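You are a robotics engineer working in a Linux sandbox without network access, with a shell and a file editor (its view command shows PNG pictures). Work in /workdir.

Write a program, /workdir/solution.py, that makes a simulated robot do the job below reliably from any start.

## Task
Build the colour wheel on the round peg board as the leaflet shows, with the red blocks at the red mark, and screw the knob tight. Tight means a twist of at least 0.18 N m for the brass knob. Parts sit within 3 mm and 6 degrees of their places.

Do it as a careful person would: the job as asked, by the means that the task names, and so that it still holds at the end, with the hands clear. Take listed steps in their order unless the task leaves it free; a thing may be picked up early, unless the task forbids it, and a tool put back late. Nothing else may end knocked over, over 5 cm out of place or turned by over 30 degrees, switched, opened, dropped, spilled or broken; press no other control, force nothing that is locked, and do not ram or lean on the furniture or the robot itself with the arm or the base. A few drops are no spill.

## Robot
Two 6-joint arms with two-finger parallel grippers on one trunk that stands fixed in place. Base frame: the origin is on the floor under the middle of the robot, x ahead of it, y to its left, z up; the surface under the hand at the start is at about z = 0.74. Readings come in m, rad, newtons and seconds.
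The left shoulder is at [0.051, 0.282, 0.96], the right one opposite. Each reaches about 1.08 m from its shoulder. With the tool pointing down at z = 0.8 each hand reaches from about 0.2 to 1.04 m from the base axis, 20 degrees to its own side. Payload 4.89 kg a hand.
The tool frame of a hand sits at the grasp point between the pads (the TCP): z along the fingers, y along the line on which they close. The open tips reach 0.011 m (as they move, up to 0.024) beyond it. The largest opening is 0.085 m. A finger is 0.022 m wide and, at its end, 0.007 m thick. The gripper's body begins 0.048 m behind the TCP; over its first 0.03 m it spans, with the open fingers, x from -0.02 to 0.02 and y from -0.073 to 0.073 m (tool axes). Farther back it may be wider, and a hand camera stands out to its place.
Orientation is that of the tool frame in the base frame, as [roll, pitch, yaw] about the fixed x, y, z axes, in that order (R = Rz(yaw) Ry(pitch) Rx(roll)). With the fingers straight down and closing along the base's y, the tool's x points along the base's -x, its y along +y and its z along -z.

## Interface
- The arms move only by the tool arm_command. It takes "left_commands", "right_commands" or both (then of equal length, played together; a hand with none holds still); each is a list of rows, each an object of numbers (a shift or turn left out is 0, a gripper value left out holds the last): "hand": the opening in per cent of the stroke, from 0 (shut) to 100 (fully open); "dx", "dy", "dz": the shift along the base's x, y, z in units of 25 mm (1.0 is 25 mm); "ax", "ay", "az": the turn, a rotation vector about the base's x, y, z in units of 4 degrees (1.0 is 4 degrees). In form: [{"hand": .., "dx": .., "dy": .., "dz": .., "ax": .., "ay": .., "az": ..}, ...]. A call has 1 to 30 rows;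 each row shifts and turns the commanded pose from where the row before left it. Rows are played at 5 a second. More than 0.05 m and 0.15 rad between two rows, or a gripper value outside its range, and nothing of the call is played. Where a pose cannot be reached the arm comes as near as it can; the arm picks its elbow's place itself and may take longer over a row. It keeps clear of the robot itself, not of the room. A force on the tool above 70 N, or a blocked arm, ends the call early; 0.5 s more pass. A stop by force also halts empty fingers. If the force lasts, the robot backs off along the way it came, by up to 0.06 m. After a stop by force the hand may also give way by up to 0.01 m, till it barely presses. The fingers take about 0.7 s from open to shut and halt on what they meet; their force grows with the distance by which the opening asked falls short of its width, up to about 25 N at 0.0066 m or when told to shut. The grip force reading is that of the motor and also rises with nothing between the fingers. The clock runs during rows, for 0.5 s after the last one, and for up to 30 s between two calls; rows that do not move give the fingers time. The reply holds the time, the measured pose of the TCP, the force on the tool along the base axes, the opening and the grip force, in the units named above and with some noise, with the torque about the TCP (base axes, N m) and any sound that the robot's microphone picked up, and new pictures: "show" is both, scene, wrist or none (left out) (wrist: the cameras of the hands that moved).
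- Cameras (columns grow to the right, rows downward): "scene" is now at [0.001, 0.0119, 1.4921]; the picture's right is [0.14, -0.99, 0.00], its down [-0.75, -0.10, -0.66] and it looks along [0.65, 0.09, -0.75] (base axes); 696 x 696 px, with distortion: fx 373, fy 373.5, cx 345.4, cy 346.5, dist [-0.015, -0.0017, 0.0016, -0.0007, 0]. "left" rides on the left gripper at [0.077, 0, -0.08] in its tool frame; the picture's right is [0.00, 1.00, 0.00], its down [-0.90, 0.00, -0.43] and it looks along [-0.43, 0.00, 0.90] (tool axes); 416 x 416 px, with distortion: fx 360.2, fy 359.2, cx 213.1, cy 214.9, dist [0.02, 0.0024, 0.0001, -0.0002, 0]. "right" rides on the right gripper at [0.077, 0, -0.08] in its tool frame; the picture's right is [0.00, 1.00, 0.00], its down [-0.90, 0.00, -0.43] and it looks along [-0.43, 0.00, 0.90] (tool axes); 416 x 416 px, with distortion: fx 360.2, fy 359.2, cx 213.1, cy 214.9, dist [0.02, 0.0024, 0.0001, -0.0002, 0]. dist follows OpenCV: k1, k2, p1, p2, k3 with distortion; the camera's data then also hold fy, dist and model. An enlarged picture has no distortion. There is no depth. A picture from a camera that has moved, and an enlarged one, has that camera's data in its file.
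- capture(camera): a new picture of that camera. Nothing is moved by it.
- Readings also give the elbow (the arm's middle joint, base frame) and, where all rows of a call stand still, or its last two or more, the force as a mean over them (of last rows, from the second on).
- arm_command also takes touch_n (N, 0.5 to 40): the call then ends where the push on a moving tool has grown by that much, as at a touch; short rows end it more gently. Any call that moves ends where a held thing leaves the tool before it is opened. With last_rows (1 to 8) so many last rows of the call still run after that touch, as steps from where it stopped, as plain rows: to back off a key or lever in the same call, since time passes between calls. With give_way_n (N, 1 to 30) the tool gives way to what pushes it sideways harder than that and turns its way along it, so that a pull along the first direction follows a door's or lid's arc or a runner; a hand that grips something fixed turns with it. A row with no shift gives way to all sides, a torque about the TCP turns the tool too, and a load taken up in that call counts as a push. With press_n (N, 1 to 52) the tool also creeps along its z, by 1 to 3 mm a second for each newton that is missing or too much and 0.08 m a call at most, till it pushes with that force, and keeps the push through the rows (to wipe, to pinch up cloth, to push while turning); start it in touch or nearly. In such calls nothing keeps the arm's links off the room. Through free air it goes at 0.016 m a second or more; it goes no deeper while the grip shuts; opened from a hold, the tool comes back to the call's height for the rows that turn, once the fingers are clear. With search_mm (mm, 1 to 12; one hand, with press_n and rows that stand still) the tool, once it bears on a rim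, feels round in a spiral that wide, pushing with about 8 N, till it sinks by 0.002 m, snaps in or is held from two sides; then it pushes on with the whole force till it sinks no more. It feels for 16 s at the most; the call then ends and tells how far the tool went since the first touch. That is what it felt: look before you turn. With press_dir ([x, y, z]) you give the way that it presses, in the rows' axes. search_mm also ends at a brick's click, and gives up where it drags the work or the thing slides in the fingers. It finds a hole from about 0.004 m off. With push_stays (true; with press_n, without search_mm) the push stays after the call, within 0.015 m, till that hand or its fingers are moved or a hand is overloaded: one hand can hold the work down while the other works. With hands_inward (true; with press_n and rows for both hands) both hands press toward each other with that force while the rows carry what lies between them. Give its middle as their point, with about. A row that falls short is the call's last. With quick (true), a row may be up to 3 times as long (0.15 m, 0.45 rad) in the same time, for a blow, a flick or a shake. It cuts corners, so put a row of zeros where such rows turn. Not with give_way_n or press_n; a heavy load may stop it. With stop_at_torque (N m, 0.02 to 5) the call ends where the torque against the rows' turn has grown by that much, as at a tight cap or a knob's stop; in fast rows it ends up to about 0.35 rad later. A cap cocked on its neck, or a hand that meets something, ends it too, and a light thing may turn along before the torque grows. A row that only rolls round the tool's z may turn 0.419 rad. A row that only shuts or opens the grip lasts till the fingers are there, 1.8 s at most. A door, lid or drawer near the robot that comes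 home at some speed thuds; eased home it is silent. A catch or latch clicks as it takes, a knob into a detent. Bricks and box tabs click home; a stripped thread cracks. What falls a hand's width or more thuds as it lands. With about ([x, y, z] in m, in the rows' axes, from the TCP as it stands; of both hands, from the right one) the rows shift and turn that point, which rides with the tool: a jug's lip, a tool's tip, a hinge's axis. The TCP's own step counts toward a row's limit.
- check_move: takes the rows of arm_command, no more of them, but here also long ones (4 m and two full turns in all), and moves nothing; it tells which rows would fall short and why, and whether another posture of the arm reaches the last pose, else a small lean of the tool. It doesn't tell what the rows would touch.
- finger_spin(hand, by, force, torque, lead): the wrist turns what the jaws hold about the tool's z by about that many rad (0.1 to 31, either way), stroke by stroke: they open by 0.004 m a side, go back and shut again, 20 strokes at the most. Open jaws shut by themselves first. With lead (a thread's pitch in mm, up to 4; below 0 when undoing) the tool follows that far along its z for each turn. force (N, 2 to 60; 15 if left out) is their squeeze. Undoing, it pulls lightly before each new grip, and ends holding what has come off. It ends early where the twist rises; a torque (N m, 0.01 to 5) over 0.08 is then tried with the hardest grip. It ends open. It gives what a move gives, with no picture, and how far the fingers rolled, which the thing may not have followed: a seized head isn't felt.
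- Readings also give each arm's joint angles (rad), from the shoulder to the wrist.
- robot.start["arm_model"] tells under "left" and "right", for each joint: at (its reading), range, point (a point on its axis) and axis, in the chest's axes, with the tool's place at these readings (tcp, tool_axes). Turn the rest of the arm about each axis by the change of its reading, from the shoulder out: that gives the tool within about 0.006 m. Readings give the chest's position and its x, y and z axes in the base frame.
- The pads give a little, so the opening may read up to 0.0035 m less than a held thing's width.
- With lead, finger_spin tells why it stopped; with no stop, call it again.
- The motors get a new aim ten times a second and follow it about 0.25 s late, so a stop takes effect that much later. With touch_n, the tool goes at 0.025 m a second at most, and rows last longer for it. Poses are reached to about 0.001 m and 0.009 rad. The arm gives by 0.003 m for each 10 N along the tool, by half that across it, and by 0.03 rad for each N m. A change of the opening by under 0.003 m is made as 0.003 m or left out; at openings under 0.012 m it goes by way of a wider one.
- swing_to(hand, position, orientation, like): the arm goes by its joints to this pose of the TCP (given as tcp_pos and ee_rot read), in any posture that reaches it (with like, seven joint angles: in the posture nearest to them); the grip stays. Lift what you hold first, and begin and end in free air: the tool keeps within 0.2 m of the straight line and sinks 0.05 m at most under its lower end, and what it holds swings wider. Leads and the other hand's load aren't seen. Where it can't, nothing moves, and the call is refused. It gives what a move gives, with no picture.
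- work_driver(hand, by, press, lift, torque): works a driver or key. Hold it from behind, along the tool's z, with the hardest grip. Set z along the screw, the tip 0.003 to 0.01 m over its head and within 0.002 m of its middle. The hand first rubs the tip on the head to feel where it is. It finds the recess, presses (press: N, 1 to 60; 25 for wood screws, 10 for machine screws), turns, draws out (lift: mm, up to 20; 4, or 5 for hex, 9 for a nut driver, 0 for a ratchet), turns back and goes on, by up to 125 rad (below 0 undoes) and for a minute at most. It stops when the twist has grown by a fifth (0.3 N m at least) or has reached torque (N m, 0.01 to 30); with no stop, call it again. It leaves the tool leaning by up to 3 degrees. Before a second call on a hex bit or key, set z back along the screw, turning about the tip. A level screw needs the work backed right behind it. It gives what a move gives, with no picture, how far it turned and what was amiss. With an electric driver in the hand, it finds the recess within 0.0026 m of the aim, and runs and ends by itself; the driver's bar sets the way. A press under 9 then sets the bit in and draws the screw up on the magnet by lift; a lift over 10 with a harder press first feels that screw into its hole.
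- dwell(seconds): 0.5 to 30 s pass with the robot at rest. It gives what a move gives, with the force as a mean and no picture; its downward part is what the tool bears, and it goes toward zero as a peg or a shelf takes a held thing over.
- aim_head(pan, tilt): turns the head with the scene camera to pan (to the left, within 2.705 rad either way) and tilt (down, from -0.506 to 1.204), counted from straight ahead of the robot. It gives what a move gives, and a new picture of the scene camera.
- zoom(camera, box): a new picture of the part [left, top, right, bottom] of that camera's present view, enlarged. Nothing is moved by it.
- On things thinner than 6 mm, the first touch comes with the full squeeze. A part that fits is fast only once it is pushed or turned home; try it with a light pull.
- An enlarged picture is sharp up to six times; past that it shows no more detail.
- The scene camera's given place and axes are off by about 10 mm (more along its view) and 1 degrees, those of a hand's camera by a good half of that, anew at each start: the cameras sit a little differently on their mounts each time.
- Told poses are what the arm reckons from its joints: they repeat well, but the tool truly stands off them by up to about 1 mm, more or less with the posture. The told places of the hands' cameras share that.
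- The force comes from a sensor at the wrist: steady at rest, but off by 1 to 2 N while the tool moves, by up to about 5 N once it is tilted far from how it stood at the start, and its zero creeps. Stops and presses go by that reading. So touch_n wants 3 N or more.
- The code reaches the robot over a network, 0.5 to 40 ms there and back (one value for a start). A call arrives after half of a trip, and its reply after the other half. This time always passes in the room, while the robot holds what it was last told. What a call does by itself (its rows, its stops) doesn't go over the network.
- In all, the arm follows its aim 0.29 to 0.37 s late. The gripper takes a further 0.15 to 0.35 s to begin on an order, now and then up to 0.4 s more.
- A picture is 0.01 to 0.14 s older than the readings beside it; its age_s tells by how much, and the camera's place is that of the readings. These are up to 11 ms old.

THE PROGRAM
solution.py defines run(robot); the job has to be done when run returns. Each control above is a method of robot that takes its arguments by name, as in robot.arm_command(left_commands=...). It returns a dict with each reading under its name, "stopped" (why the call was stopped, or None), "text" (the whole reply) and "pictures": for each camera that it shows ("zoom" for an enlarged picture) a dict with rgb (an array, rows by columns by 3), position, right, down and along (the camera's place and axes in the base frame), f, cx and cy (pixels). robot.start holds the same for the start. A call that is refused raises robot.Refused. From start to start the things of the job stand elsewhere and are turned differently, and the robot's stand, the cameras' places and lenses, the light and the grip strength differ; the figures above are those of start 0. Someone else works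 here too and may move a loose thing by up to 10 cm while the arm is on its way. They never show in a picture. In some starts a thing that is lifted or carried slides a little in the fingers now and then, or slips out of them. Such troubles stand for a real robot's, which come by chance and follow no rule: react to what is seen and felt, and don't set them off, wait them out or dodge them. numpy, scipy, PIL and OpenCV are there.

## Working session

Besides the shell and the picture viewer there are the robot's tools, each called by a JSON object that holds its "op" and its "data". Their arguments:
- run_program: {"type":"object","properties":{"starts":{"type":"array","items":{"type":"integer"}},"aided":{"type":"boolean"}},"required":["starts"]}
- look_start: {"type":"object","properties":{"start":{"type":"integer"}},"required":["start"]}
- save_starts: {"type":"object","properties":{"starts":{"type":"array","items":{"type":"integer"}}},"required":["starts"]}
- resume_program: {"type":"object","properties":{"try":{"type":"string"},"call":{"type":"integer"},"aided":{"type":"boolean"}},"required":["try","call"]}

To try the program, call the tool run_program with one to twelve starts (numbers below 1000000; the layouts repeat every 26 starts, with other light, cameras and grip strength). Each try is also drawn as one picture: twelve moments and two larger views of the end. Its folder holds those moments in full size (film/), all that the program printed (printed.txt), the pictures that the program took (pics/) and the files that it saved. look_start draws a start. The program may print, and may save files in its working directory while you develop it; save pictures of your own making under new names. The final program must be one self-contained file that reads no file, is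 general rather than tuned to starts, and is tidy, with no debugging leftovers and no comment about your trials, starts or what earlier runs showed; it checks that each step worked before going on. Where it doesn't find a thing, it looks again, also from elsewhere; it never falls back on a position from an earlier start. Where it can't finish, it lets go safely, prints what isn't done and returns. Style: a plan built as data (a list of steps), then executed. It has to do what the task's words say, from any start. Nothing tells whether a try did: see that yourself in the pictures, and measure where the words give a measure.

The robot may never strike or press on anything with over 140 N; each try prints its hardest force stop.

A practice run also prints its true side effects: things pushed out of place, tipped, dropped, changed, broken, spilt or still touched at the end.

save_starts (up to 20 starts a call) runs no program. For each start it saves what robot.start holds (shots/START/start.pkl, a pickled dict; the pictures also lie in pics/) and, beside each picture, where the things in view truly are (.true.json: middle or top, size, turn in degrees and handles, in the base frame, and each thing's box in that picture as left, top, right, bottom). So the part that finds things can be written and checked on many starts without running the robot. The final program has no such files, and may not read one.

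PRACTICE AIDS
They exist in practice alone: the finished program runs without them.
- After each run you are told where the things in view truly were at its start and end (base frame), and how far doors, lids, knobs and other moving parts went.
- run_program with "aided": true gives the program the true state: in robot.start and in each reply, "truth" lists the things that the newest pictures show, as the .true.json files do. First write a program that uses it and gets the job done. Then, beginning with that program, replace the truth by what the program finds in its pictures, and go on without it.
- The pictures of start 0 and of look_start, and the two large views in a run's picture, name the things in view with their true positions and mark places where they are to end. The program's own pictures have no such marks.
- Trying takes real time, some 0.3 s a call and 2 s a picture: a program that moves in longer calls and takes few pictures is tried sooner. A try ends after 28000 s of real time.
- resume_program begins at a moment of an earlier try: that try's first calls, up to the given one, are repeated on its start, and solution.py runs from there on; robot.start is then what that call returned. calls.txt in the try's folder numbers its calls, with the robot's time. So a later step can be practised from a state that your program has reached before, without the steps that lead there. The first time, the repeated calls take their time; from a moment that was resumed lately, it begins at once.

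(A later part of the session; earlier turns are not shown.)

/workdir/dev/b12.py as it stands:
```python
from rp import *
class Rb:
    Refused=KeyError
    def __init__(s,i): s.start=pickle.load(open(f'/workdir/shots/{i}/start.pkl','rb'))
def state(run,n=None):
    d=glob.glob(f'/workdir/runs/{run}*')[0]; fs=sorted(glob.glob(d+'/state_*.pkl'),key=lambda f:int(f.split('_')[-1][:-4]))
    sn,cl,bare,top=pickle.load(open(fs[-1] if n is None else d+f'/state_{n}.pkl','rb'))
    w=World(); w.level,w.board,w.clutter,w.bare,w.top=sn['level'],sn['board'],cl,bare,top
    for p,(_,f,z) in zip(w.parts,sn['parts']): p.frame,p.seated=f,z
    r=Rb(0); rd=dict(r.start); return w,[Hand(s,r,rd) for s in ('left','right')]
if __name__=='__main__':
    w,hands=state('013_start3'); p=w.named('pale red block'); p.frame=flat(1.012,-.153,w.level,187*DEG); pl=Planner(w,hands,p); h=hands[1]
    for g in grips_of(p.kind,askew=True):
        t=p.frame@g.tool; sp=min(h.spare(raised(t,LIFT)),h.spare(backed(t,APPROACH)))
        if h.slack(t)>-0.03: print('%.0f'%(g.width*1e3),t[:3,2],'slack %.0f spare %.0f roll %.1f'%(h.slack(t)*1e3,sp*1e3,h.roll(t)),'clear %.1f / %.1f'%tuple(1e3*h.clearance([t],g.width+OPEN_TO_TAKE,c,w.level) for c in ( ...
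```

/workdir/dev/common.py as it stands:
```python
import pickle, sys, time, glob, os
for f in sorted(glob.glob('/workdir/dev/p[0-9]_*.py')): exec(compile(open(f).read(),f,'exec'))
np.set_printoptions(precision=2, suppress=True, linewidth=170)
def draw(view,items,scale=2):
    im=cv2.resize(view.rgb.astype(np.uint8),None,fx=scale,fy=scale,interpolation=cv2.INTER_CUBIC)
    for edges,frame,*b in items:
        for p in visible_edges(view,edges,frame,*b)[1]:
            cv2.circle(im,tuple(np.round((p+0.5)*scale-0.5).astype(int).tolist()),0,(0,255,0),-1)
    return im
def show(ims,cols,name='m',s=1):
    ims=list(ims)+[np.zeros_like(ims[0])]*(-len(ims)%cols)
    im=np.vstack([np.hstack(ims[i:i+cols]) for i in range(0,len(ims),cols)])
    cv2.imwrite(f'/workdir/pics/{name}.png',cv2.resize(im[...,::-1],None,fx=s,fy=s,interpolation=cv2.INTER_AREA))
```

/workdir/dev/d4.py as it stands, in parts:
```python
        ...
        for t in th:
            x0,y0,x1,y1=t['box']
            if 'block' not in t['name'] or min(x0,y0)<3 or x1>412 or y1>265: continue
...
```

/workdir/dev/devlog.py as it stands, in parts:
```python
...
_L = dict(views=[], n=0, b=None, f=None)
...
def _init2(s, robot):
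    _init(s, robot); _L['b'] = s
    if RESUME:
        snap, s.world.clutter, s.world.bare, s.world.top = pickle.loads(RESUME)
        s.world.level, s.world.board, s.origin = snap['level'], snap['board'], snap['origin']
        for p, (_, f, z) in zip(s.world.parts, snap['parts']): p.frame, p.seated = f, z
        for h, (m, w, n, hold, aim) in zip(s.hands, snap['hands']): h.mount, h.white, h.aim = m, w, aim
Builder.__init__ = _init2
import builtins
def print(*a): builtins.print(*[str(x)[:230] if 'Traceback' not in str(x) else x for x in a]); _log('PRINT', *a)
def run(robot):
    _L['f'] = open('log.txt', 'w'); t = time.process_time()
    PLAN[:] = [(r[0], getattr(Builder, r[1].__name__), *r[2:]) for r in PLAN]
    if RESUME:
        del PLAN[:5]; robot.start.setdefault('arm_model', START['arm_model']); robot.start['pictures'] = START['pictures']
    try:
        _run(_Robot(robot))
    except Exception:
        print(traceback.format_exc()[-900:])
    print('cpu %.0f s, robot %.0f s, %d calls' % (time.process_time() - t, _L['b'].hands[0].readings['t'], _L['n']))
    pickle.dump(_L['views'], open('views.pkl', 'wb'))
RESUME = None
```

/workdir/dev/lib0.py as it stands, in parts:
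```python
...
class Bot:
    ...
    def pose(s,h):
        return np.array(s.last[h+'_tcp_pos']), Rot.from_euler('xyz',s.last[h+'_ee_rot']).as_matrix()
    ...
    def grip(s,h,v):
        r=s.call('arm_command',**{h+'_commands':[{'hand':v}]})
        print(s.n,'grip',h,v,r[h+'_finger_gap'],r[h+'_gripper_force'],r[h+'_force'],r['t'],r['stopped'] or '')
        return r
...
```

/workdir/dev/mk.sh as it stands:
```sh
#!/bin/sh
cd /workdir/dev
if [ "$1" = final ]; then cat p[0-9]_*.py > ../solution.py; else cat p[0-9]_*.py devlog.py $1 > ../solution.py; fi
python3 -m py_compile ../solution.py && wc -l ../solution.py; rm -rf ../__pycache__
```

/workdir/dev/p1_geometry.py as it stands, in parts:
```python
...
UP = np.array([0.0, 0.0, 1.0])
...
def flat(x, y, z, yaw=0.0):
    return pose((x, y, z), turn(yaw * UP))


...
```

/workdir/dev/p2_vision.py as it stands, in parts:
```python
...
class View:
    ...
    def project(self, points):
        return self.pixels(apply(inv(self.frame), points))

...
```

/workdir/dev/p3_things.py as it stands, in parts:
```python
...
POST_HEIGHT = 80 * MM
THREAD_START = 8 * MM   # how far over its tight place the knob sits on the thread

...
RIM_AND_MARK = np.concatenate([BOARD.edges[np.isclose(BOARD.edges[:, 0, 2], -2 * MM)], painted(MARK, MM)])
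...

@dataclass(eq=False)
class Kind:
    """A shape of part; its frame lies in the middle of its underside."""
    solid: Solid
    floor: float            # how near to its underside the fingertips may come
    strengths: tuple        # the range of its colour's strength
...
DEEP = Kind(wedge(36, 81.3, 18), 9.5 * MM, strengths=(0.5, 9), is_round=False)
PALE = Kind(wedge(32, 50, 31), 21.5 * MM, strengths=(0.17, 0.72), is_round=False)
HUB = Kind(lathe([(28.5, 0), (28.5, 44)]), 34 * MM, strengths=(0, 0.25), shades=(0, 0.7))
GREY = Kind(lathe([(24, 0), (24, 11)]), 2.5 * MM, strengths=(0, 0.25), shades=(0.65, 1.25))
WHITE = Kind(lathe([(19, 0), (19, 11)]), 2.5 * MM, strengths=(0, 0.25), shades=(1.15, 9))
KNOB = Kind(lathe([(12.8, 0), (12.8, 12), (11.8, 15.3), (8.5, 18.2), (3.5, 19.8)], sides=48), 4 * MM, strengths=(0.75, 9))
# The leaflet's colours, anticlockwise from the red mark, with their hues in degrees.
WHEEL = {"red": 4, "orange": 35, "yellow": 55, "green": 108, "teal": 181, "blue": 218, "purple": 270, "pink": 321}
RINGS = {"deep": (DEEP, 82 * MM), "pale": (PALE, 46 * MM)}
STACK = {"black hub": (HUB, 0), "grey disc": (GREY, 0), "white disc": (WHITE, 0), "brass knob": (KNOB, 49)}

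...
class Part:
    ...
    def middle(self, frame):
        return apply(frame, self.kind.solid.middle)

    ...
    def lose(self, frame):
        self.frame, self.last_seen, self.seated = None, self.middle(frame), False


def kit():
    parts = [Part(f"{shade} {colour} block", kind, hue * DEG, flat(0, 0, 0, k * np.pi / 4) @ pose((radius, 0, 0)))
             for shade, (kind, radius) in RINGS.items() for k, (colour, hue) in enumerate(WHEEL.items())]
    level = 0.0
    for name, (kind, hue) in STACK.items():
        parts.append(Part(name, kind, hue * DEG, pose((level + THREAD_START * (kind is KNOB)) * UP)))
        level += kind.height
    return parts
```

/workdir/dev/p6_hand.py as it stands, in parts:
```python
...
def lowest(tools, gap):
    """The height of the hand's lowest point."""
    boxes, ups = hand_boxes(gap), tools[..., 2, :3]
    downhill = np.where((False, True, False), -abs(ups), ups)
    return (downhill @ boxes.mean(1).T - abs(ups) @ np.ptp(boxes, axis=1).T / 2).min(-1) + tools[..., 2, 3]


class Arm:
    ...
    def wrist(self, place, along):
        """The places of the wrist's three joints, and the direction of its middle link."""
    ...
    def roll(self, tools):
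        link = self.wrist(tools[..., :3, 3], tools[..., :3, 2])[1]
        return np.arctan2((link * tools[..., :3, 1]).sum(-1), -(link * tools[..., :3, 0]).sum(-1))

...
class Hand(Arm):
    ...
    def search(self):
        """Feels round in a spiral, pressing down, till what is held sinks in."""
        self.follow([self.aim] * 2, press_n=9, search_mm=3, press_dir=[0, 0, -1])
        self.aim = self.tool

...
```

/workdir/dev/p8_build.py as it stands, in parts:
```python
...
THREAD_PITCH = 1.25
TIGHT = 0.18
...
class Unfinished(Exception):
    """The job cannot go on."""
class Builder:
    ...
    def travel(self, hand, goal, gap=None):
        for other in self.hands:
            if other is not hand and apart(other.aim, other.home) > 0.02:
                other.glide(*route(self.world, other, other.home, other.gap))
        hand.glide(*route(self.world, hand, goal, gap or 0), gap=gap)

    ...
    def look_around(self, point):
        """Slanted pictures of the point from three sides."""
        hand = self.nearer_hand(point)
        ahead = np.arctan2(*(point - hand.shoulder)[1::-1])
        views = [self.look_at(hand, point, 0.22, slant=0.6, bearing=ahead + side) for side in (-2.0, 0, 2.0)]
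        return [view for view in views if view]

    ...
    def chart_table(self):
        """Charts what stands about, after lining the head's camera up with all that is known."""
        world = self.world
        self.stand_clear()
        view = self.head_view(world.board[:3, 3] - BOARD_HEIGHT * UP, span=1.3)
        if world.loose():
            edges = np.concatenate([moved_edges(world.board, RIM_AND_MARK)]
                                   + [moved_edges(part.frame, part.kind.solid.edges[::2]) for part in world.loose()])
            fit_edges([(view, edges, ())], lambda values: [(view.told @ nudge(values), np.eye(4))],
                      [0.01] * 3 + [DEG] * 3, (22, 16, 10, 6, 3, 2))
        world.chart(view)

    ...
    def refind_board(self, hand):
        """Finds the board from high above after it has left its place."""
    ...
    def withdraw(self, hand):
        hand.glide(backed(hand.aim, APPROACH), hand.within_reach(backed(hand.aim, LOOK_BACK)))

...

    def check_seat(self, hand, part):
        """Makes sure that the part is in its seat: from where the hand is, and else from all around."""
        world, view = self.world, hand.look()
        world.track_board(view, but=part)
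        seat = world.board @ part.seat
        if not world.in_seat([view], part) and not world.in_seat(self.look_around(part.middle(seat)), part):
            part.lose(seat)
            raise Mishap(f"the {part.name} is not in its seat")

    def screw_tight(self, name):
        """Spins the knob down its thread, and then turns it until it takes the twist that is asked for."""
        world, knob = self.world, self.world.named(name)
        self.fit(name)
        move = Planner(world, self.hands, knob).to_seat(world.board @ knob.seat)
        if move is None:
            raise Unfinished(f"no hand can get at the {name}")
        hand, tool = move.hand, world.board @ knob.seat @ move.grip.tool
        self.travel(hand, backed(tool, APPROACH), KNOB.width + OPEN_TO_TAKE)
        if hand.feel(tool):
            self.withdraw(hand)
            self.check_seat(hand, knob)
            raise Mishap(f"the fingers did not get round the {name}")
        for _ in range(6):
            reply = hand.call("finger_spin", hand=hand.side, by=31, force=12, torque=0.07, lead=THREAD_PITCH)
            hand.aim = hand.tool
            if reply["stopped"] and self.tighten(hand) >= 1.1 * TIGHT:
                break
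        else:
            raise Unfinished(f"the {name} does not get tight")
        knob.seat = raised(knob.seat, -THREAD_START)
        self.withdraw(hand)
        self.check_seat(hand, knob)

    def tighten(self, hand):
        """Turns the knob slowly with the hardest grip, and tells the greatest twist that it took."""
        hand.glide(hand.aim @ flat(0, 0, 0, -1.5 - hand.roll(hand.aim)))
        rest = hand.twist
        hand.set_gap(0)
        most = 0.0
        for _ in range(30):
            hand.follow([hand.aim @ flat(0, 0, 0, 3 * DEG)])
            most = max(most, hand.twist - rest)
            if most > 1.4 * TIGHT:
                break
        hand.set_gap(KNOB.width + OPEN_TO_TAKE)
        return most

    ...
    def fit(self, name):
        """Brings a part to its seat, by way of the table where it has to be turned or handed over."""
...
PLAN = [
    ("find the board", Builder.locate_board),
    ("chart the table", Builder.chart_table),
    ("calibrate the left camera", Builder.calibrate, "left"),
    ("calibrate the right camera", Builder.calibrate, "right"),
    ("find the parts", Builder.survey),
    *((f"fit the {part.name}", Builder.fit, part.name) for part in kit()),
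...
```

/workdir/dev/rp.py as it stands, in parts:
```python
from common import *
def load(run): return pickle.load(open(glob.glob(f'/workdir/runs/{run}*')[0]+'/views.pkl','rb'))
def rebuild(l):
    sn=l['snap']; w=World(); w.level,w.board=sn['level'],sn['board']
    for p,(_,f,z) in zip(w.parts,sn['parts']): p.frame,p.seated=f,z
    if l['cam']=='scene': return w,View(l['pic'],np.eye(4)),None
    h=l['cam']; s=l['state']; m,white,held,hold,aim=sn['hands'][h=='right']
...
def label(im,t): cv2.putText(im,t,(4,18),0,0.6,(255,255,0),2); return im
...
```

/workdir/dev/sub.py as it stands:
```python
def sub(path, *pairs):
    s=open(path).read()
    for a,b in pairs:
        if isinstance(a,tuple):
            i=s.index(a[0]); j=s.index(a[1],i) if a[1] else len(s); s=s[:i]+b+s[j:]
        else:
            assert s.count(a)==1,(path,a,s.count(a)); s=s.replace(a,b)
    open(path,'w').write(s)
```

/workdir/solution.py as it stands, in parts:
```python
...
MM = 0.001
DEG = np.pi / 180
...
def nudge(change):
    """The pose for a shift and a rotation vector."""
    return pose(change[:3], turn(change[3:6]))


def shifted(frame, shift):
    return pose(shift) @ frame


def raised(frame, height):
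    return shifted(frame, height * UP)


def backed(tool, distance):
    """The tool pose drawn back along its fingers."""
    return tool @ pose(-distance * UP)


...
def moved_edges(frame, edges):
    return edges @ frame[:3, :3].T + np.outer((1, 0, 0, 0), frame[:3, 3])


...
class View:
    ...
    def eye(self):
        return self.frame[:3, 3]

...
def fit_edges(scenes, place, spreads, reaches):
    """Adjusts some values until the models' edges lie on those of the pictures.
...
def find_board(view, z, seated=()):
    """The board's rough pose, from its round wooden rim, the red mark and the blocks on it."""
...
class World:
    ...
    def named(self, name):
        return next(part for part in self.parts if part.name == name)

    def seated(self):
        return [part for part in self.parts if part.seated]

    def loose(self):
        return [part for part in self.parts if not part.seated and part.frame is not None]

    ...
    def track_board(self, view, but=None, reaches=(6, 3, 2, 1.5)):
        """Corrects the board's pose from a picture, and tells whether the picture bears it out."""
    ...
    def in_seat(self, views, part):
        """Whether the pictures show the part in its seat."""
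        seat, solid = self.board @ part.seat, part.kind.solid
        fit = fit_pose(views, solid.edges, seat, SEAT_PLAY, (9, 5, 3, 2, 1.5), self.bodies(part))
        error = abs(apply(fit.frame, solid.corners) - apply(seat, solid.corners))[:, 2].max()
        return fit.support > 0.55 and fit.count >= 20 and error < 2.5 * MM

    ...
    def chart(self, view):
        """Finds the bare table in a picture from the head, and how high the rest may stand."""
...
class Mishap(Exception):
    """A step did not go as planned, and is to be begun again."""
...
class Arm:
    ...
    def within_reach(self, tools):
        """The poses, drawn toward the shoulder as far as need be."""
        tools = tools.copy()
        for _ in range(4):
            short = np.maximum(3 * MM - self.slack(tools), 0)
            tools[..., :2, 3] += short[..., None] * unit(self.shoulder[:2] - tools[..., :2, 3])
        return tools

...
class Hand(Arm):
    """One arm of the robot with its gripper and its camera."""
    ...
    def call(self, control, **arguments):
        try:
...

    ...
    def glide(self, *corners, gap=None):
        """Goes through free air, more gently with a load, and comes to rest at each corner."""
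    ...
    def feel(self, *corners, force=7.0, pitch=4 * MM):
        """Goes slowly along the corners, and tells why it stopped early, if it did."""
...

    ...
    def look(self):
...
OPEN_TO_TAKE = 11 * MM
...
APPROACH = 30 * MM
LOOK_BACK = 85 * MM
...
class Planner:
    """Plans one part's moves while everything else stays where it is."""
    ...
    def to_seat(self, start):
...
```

View /workdir/pics/m.png

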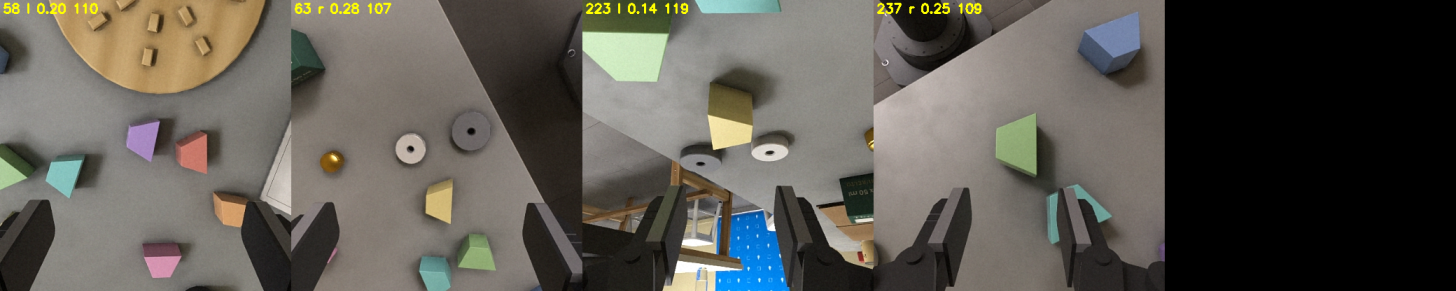

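```bash
cd /workdir/dev; sed -i "s/x0,y0,x1,y1=t\['box'\]/x0,y0,x1,y1=t.get('box',(0,0,0,0))/" d4.py; python3 d4.py
```

```text
deep blue block    n 35 str [0.98 1.02 1.05 1.08 1.09] hue [-1. -0.  0.  1.  1.] max [168. 205.] 89l
deep green block   n  6 str [0.77 0.77 0.79 0.82 0.83] hue [4. 5. 5. 6. 6.] max [118.5 174. ] 27l
deep orange block  n 21 str [1.23 1.42 1.51 1.6  1.63] hue [-1.  1.  1.  2.  3.] max [204. 255.] 62l
deep purple block  n 26 str [0.77 0.78 0.81 0.84 0.85] hue [2. 3. 3. 4. 4.] max [141.5 192. ] 89l
deep red block     n 41 str [1.12 1.16 1.21 1.24 1.27] hue [-4. -3. -3. -2. -1.] max [188. 246.] 5l
deep teal block    n  1 str [1.22 1.22 1.22 1.22 1.22] hue [1. 1. 1. 1. 1.] max [96. 96.] 61l
grain              n104 str [1.   1.   1.28 1.78 2.31] hue [0. 0. 0. 0. 0.] max [0. 0.] 1r
pale blue block    n 29 str [0.24 0.34 0.39 0.4  0.41] hue [-10.  -4.  -2.  -1.  -0.] max [214. 255.] 36l
pale green block   n 18 str [0.21 0.23 0.27 0.29 0.3 ] hue [-9. -8. -7. -5. -4.] max [200. 255.] 36r
pale purple block  n  3 str [0.2  0.22 0.31 0.31 0.32] hue [-1. -1. -0.  9. 11.] max [217. 255.] 26r
pale teal block    n 10 str [0.31 0.34 0.4  0.41 0.42] hue [-1. -0.  1.  2.  3.] max [197. 255.] 36r
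pale yellow block  n 44 str [0.02 0.2  0.34 0.4  0.41] hue [-7. -3. -0.  4. 10.] max [237.5 255. ] 52r
white              n104 str [0.01 0.02 0.07 0.11 0.16] hue [0. 0. 0. 0. 0.] max [0. 0.] 6r
```

```bash
cd /workdir/dev; python3 - <<'E'
from sub import sub
sub('p3_things.py',("strengths=(0.17, 0.72)","strengths=(0.14, 0.72)"),('"green": 108','"green": 107'),("THREAD_START = 8 * MM ","THREAD_START = 9 * MM "))
sub('p8_build.py',
(("        if world.loose():\n            edges = np.concatenate","        world.chart(view)"),'''        seen = find_board(view, world.board[2, 3], world.seated())
        camera = view.told if seen is None else shifted(view.told, (world.board - seen)[:3, 3])
        edges = np.concatenate([moved_edges(world.board, RIM_AND_MARK)]
                               + [moved_edges(part.frame, part.kind.solid.edges[::2]) for part in world.loose()])
        fit_edges([(view, edges, ())], lambda values: [(camera @ nudge(values), np.eye(4))],
                  [0.01, 0.01, 0.02] + [DEG] * 3, (22, 16, 10, 6, 3, 2))
'''),
("""    ("calibrate the right camera", Builder.calibrate, "right"),
""","""    ("chart the table anew", Builder.chart_table),
    ("calibrate the right camera", Builder.calibrate, "right"),
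"""),
(("    def screw_tight(self, name):","    def tighten(self, hand):"),'''    def screw_tight(self, name):
        """Spins the knob down its thread, and then turns it until it takes the twist that is asked for."""
        world, knob = self.world, self.world.named(name)
        self.fit(name)
        move = Planner(world, self.hands, knob).to_seat(world.board @ knob.seat)
        if move is None:
            raise Unfinished(f"no hand can get at the {name}")
        hand = move.hand
        self.travel(hand, hand.within_reach(backed(move.target @ move.grip.tool, LOOK_BACK)), KNOB.width + OPEN_TO_TAKE)
        self.check_seat(hand, knob)
        tool = self.world.board @ knob.seat @ move.grip.tool
        hand.glide(backed(tool, APPROACH))
        is_tight = not hand.feel(tool) and self.spin_down(hand, tool[2, 3] - THREAD_START - 4 * MM)
        self.withdraw(hand)
        if not is_tight:
            raise Mishap(f"the {name} did not get tight")
        knob.seat = raised(knob.seat, -THREAD_START)
        if not self.is_seated(hand, knob):
            raise Unfinished(f"the {name} is tight, but not down on the discs")

    def spin_down(self, hand, deepest):
        """Spins the knob, no deeper than given, and tells whether it got tight."""
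        for _ in range(6):
            left = 2 * np.pi * (hand.tool[2, 3] - deepest) / (THREAD_PITCH * MM)
            if left < 1:
                break
            reply = hand.call("finger_spin", hand=hand.side, by=min(left, 31), force=12, torque=0.07, lead=THREAD_PITCH)
            hand.aim = hand.tool
            if reply["stopped"] and self.tighten(hand) >= 1.1 * TIGHT:
                return True
        return False

'''),
(("    def check_seat(self, hand, part):","    def screw_tight"),'''    def is_seated(self, hand, part):
        """Whether the part is seen in its seat: from where the hand is, or else from all around."""
        world, view = self.world, hand.look()
        if not world.track_board(view, but=part):
            self.refind_board(hand)
        elif world.in_seat([view], part):
            return True
        return world.in_seat(self.look_around(part.middle(world.board @ part.seat)), part)

    def check_seat(self, hand, part):
        if not self.is_seated(hand, part):
            part.lose(self.world.board @ part.seat)
            raise Mishap(f"the {part.name} is not in its seat")

'''))
sub('devlog.py',
("        del PLAN[:5]; robot.start.setdefault('arm_model', START['arm_model']); robot.start['pictures'] = START['pictures']\n",
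 "        del PLAN[:6]; robot.start.setdefault('arm_model', START['arm_model']); robot.start['pictures'] = {c: dict(p, rgb=np.zeros((9, 9, 3))) for c, p in START['pictures'].items()}\n"),
("h.mount, h.white, h.aim = m, w, aim\n","h.mount, h.white, h.aim, h.lens = m, w, aim, START['lens']\n"),
("    pickle.dump(_L['views'], open('views.pkl', 'wb'))","    for l in _L['views']: l['pic'] = dict(l['pic'], rgb=cv2.imencode('.png', l['pic']['rgb'])[1])\n    pickle.dump(_L['views'], open('views.pkl', 'wb'))"))
sub('rp.py',("def load(run): return pickle.load(open(glob.glob(f'/workdir/runs/{run}*')[0]+'/views.pkl','rb'))","""def load(run):
    L=pickle.load(open(sorted(glob.glob(f'/workdir/runs/{run}*'))[0]+'/views.pkl','rb'))
    for l in L:
        if l['pic']['rgb'].ndim<3: l['pic']['rgb']=cv2.imdecode(l['pic']['rgb'],1)
    return L"""))
E
cat > mkres.py <<'E'
"""mkres.py RUN N [extra] -> x_res.py"""
from b12 import *
d=f'/workdir/runs/{sys.argv[1]}'; r=Rb(0); h=Hand('left',r,dict(r.start))
S=dict(arm_model=r.start['arm_model'],lens=h.lens,pictures={c:{k:v for k,v in p.items() if k!='rgb'} for c,p in r.start['pictures'].items()})
import zlib,base64
z=lambda b:"zlib.decompress(base64.b64decode(%r))"%base64.b64encode(zlib.compress(b))
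open('x_res.py','w').write('\nimport zlib, base64\nRESUME = %s\nSTART = pickle.loads(%s)\n'%(z(open(d+f'/state_{sys.argv[2]}.pkl','rb').read()),z(pickle.dumps(S)))+''.join(open(f).read() for f in sys.argv[3:]))
E
python3 mkres.py 016_start9 392; ./mk.sh x_res.py; ls -la ../solution.py; sed -n 388,396p ../runs/016_start9/calls.txt | cut -c1-150
```

```text
1948 ../solution.py
-rw-r--r-- 1 agent agent 144714 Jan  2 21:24 ../solution.py
388 604.9 s arm_command
389 606.3 s arm_command
390 607.5 s arm_command
391 608.9 s arm_command
392 608.9 s capture
393 611.5 s arm_command
394 614.8 s arm_command
395 614.8 s capture
396 615.8 s arm_command
```

{"op": "resume_program", "data": {"try": "016_start9", "call": 392}}

```text
start 9: the program ran to its end; ended at 821 s after 36 calls; force stops 0; side effects: none; picture: runs/019_start9/film.png
truly, at the start (base frame, m): round peg board middle [0.83, 0.22, 0.79], turned -90.0 degrees; deep red block middle [0.665, 0.299, 0.749], turned -77.0 degrees; deep orange block middle [0.746, 0.411, 0.749], turned 116.0 degrees; deep yellow block middle [0.929, 0.557, 0.749], turned -134.0 degrees; deep green block middle [0.827, 0.413, 0.749], turned -90.0 degrees; deep teal block middle [0.834, 0.536, 0.749], turned -95.0 degrees; deep blue block middle [0.674, 0.543, 0.749], turned -112.0 degrees; deep purple block middle [0.648, 0.427, 0.749], turned -107.0 degrees; deep pink block middle [0.946, 0.44, 0.749], turned 113.0 degrees; pale red block middle [0.906, 0.038, 0.755], turned -76.0 degrees; pale orange block middle [0.979, -0.031, 0.755], turned -3.0 degrees; pale yellow block middle [0.698, -0.107, 0.755], turned 58.0 degrees; pale green block middle [0.691, -0.018, 0.755], turned -34.0 degrees; pale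 teal block middle [0.757, -0.01, 0.755], turned -100.0 degrees; pale blue block middle [0.662, 0.104, 0.755], turned 77.0 degrees; pale purple block middle [0.84, 0.047, 0.755], turned -91.0 degrees
truly, at the end (base frame, m): round peg board middle [0.829, 0.222, 0.79], turned -90.0 degrees; deep red block middle [0.747, 0.222, 0.769], turned 90.0 degrees; deep orange block middle [0.771, 0.164, 0.769], turned 135.0 degrees; deep yellow block middle [0.828, 0.14, 0.769], turned 180.0 degrees; deep green block middle [0.886, 0.164, 0.769], turned -135.0 degrees; deep teal block middle [0.911, 0.222, 0.769], turned -90.0 degrees; deep blue block middle [0.887, 0.279, 0.769], turned -45.0 degrees; deep purple block middle [0.829, 0.304, 0.769], turned 0.0 degrees; deep pink block middle [0.771, 0.28, 0.769], turned 45.0 degrees; pale red block middle [0.783, 0.222, 0.775], turned 90.0 degrees; pale orange block middle [0.796, 0.19, 0.775], turned 135.0 degrees; pale yellow block middle [0.828, 0.176, 0.775], turned 180.0 degrees; pale green block middle [0.861, 0.189, 0.775], turned -136.0 degrees; pale teal block middle [0.875, 0.222, 0.775], turned -90.0 degrees; pale blue block middle [0.862, 0.254, 0.775], turned -46.0 degrees; pale purple block middle [0.829, 0.268, 0.775], turned -1.0 degrees
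The wheel is built and the knob is tight.
cpu 1 s, robot 821 s, 36 calls
```

```bash
cd /workdir/runs; cat 019_start9/log.txt | cut -c1-260
```

```text
[0 609s] TAKE brass knob [ 720.26 -164.16  739.9 ] up+0 left +0/+0>+0/+0 w 26 to [0.83 0.22] cost 0 up+0
[9 623s]   hold True [0.3  0.7  1.33] mm [ 0.01 -0.   -0.  ] deg gap 0.026 sup 0.94
[9 623s]   board True [-0.31  0.06  0.18] mm [ 0.    0.   -0.02] deg sup 0.82 n 554
[11 626s]   insert True 0.8 mm F [-1.0, -0.5, 2.2] aim-tool [ 0.26  0.31 -0.59] mm [-0.24  0.01 -0.01] deg
[14 629s]   board True [ 0.09 -0.5  -0.07] mm [0.  0.  0.1] deg sup 0.90 n 711
[14 629s]   seat brass knob True 1 sup 0.98 n 63 [ 0.11 -0.17  0.71 -0.82 -0.13  0.03]
[16 630s]   board True [-0.39  0.12  0.33] mm [ 0.    0.   -0.05] deg sup 0.90 n 733
[16 630s]   seat brass knob True 1 sup 0.95 n 61 [ 0.13 -0.15  0.75 -0.73  0.02  0.03]
[19 634s] TEXT ['fingers rolled: 17.628', 'strokes: 7']
[20 701s] TEXT ['fingers rolled: 15.708', 'strokes: 6']
[21 768s] STOP finger_spin the twist at the wrist rose to the torque asked for []
[21 768s] TEXT ['fingers rolled: 3.56', 'strokes: 4', 'stopped: the twist at the wrist rose to the torque asked for']
[33 817s]   twist 0.33 [829.6 222.5 856.4]
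[35 818s]   board True [ 0.5  -0.04 -0.4 ] mm [0.   0.   0.11] deg sup 0.87 n 729
[35 818s]   seat brass knob True 1 sup 0.91 n 58 [ 0.08  0.02  2.17  1.04 -0.28 -0.01]
[36 821s] PRINT The wheel is built and the knob is tight.
[36 821s] PRINT cpu 1 s, robot 821 s, 36 calls
```

View /workdir/runs/019_start9/film.png

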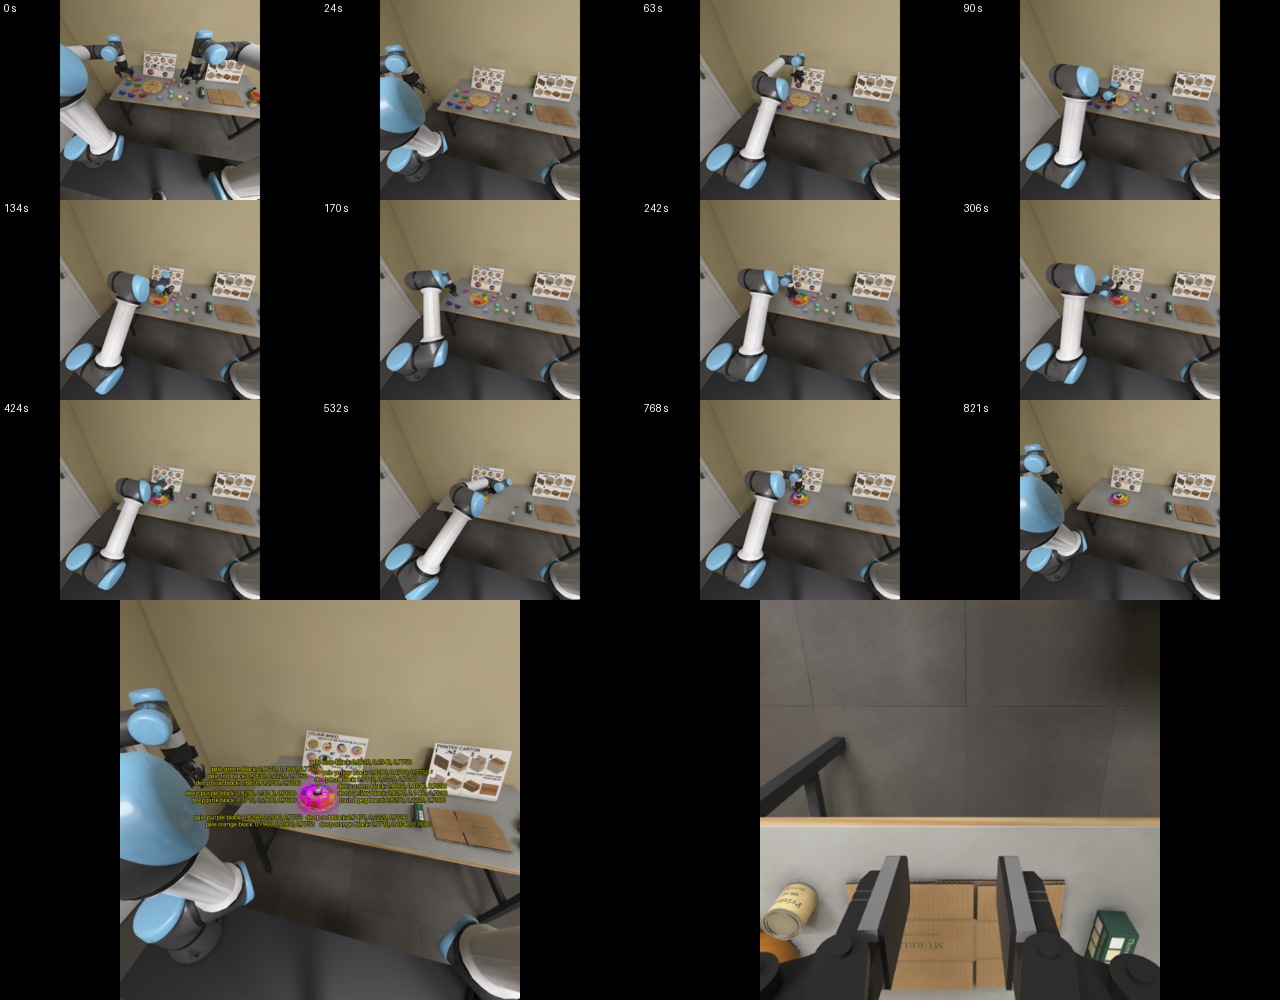

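```bash
cd /workdir/dev; python3 - <<'E'
from rp import *
L=load('019_start9'); ims=[]
for l in L[-3:]:
    w,v,_=rebuild(l); c=v.project(w.board[:3,3]+.07*UP).astype(int)
    im=draw(v,[(p.kind.solid.edges,w.board@(p.seat if p.kind is not KNOB or l is not L[-1] else raised(p.seat,-.009))) for p in w.parts[16:]],3)
    ims.append(label(im[c[1]*3-250:c[1]*3+250,c[0]*3-250:c[0]*3+250].copy(),str(l['n'])))
show(ims,3)
E
```

```text
(no output)
```

View /workdir/pics/m.png

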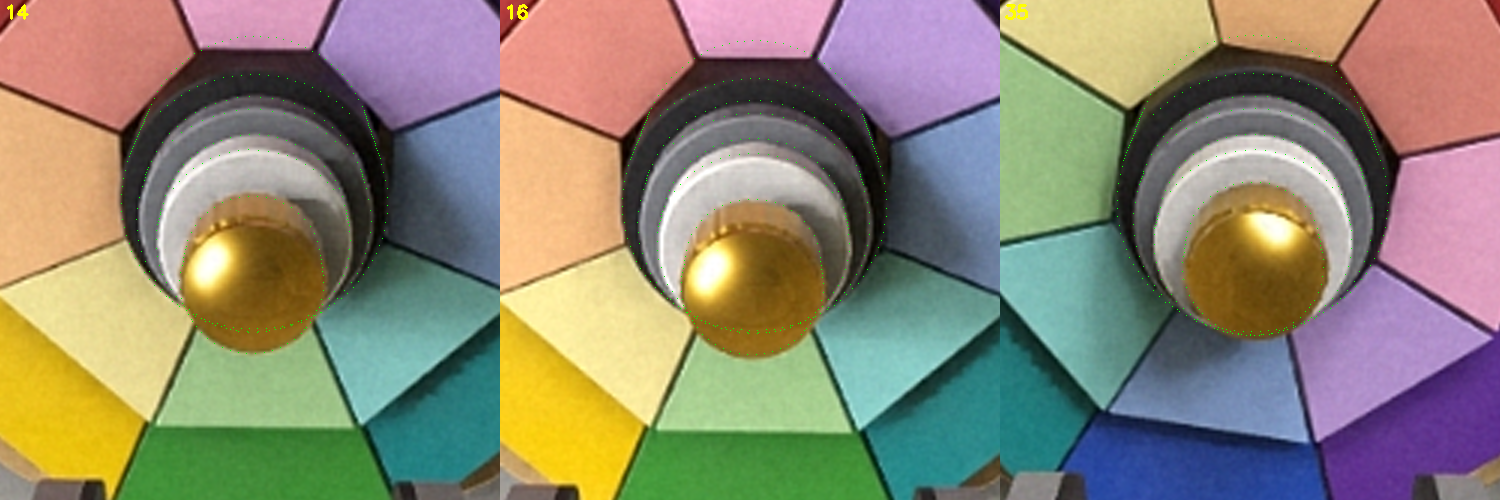

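```bash
cd /workdir/dev; tail -3 ../runs/019_start9/calls.txt; cat > x_side.py <<'E'

def side_look(s):
    w=s.world
    for p in w.parts: p.seated=True
    h=s.hands[0]; h.aim=h.tool; at=w.board[:3,3]+0.068*UP
    for k,(pitch,d) in enumerate(((80,0.2),(86,0.17))):
        along=np.array([np.sin(pitch*DEG),0,-np.cos(pitch*DEG)]); right=np.array([0,-1.,0])
        cam=pose(at-d*along,np.stack([right,np.cross(along,right),along],1))
        tool=cam@inv(h.lens); print(tool[:3,3],tool[:3,2],lowest(tool,0.085),h.roll(tool))
        if k==0: h.glide(raised(tool,0.12),gap=0.085)
        h.glide(tool); v=h.look(); c=v.project(at).round()
        z=s.robot.zoom(camera='left',box=[int(c[0]-60),int(c[1]-60),int(c[0]+60),int(c[1]+60)])['pictures']['zoom']
        cv2.imwrite('side%d.png'%k,z['rgb'][...,::-1])
Builder.side_look=side_look
PLAN[6:]=[('side',side_look)]
E
python3 - <<'E'
from b12 import *
r=Rb(0); h=Hand('left',r,dict(r.start)); at=np.array([.83,.222,.828])
for pitch,d in ((80,.2),(86,.17)):
  for sg in (1,-1):
    along=np.array([np.sin(pitch*DEG),0,-np.cos(pitch*DEG)]); right=np.array([0,-1.*sg,0])
    tool=pose(at-d*along,np.stack([right,np.cross(along,right),along],1))@inv(h.lens); print(pitch,sg,tool[:3,3],tool[:3,2],lowest(tool,.085),h.roll(tool),h.wrist(tool[:3,3],tool[:3,2])[0][:,2])
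E
```

```text
426 818.0 s arm_command
427 818.0 s capture
428 820.7 s arm_command
80 1 [0.73 0.22 0.81] [ 0.96 -0.    0.27] 0.6890370950260117 -3.103860198235481 [0.65 0.65 0.75]
80 -1 [0.74 0.22 0.88] [ 0.81  0.   -0.58] 0.8449360034807242 -0.07644010844098723 [0.94 0.94 1.02]
86 1 [0.76 0.22 0.8 ] [ 0.93 -0.    0.37] 0.6535652720810088 -3.0940122845859985 [0.62 0.62 0.71]
86 -1 [0.77 0.22 0.87] [ 0.87  0.   -0.49] 0.8204130832827667 -0.06342196524621271 [0.9  0.9  0.99]
```

```bash
cd /workdir/dev; sed -i 's/right=np.array(\[0,-1.,0\])/right=np.array([0,1.,0])/' x_side.py; python3 mkres.py 016_start9 392 x_side.py; ./mk.sh x_res.py
```

```text
1963 ../solution.py
```

{"op": "resume_program", "data": {"try": "019_start9", "call": 428}}

```text
start 9: the program ran to its end; ended at 826 s after 7 calls; force stops 0; side effects: none; picture: runs/020_start9/film.png
truly, at the start (base frame, m): round peg board middle [0.83, 0.22, 0.79], turned -90.0 degrees; deep red block middle [0.665, 0.299, 0.749], turned -77.0 degrees; deep orange block middle [0.746, 0.411, 0.749], turned 116.0 degrees; deep yellow block middle [0.929, 0.557, 0.749], turned -134.0 degrees; deep green block middle [0.827, 0.413, 0.749], turned -90.0 degrees; deep teal block middle [0.834, 0.536, 0.749], turned -95.0 degrees; deep blue block middle [0.674, 0.543, 0.749], turned -112.0 degrees; deep purple block middle [0.648, 0.427, 0.749], turned -107.0 degrees; deep pink block middle [0.946, 0.44, 0.749], turned 113.0 degrees; pale red block middle [0.906, 0.038, 0.755], turned -76.0 degrees; pale orange block middle [0.979, -0.031, 0.755], turned -3.0 degrees; pale yellow block middle [0.698, -0.107, 0.755], turned 58.0 degrees; pale green block middle [0.691, -0.018, 0.755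], turned -34.0 degrees; pale teal block middle [0.757, -0.01, 0.755], turned -100.0 degrees; pale blue block middle [0.662, 0.104, 0.755], turned 77.0 degrees; pale purple block middle [0.84, 0.047, 0.755], turned -91.0 degrees
truly, at the end (base frame, m): round peg board middle [0.829, 0.222, 0.79], turned -90.0 degrees; deep red block middle [0.747, 0.222, 0.769], turned 90.0 degrees; deep orange block middle [0.771, 0.164, 0.769], turned 135.0 degrees; deep yellow block middle [0.828, 0.14, 0.769], turned 180.0 degrees; deep green block middle [0.886, 0.164, 0.769], turned -135.0 degrees; deep teal block middle [0.911, 0.222, 0.769], turned -90.0 degrees; deep blue block middle [0.887, 0.279, 0.769], turned -45.0 degrees; deep purple block middle [0.829, 0.304, 0.769], turned 0.0 degrees; deep pink block middle [0.771, 0.28, 0.769], turned 45.0 degrees; pale red block middle [0.783, 0.222, 0.775], turned 90.0 degrees; pale orange block middle [0.796, 0.19, 0.775], turned 135.0 degrees; pale yellow block middle [0.828, 0.176, 0.775], turned 180.0 degrees; pale green block middle [0.861, 0.189, 0.775], turned -136.0 degrees; pale blue block middle [0.862, 0.254, 0.775], turned -46.0 degrees; pale purple block middle [0.829, 0.268, 0.775], turned -1.0 degrees; pale pink block middle [0.796, 0.255, 0.775], turned 45.0 degrees
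[0.74 0.22 0.88] [ 0.81  0.   -0.58] 0.8447957589337027 -0.07671702971919758
[0.77 0.22 0.87] [ 0.87  0.   -0.49] 0.8202728387357454 -0.06365031873311293
The wheel is built and the knob is tight.
cpu 0 s, robot 826 s, 7 calls
```

```bash
cd /workdir; python3 -c "
import cv2,numpy as np
cv2.imwrite('pics/m.png',np.hstack([cv2.imread('runs/020_start9/side%d.png'%k) for k in (0,1)]))"
```

```text
(no output)
```

View /workdir/pics/m.png

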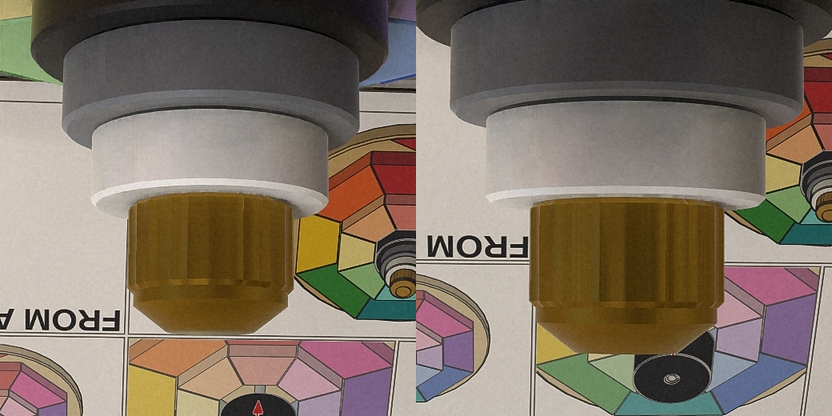

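```bash
cd /workdir/dev; python3 - <<'E'
from sub import sub
sub('p3_things.py',
("THREAD_START = 9 * MM   # how far over its tight place the knob sits on the thread\n","THREAD_LENGTH = 7.5 * MM    # how far the knob goes down as it is screwed tight\n"),
(("STACK = {","\n\n\n@dataclass(eq=False)\nclass Part"),'''# What goes on the post, with its hue and with its height over the board when it is put on.
STACK = {"black hub": (HUB, 0, 0), "grey disc": (GREY, 0, 44 * MM), "white disc": (WHITE, 0, 56 * MM),
         "brass knob": (KNOB, 49, 68 * MM + THREAD_LENGTH)}'''),
(("    parts = [Part(f",None),'''    blocks = [Part(f"{shade} {colour} block", kind, hue * DEG, flat(0, 0, 0, k * np.pi / 4) @ pose((radius, 0, 0)))
              for shade, (kind, radius) in RINGS.items() for k, (colour, hue) in enumerate(WHEEL.items())]
    return blocks + [Part(name, kind, hue * DEG, pose(height * UP)) for name, (kind, hue, height) in STACK.items()]
'''))
s=open('p8_build.py').read().replace('THREAD_START','THREAD_LENGTH'); open('p8_build.py','w').write(s)
E
./mk.sh
cat > sm.py <<'E'
"""summary of runs: sm.py prefix"""
import glob,re,sys
for d in sorted(glob.glob(f'/workdir/runs/{sys.argv[1]}*')):
    L=open(d+'/log.txt').read().split('\n'); print('==',d.split('/')[-1],'takes',sum(' TAKE ' in l for l in L),'stops',sum(' STOP arm' in l for l in L))
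    for l in L:
        if re.search(r'PRINT|INJECT|FOUND|nothing|twist \d|PULLED|False|GIVEUP|heard|lost|Error',l) and 'PRINT The wheel' not in l: print('  ',l[:170])
E
```

```text
1942 ../solution.py
```

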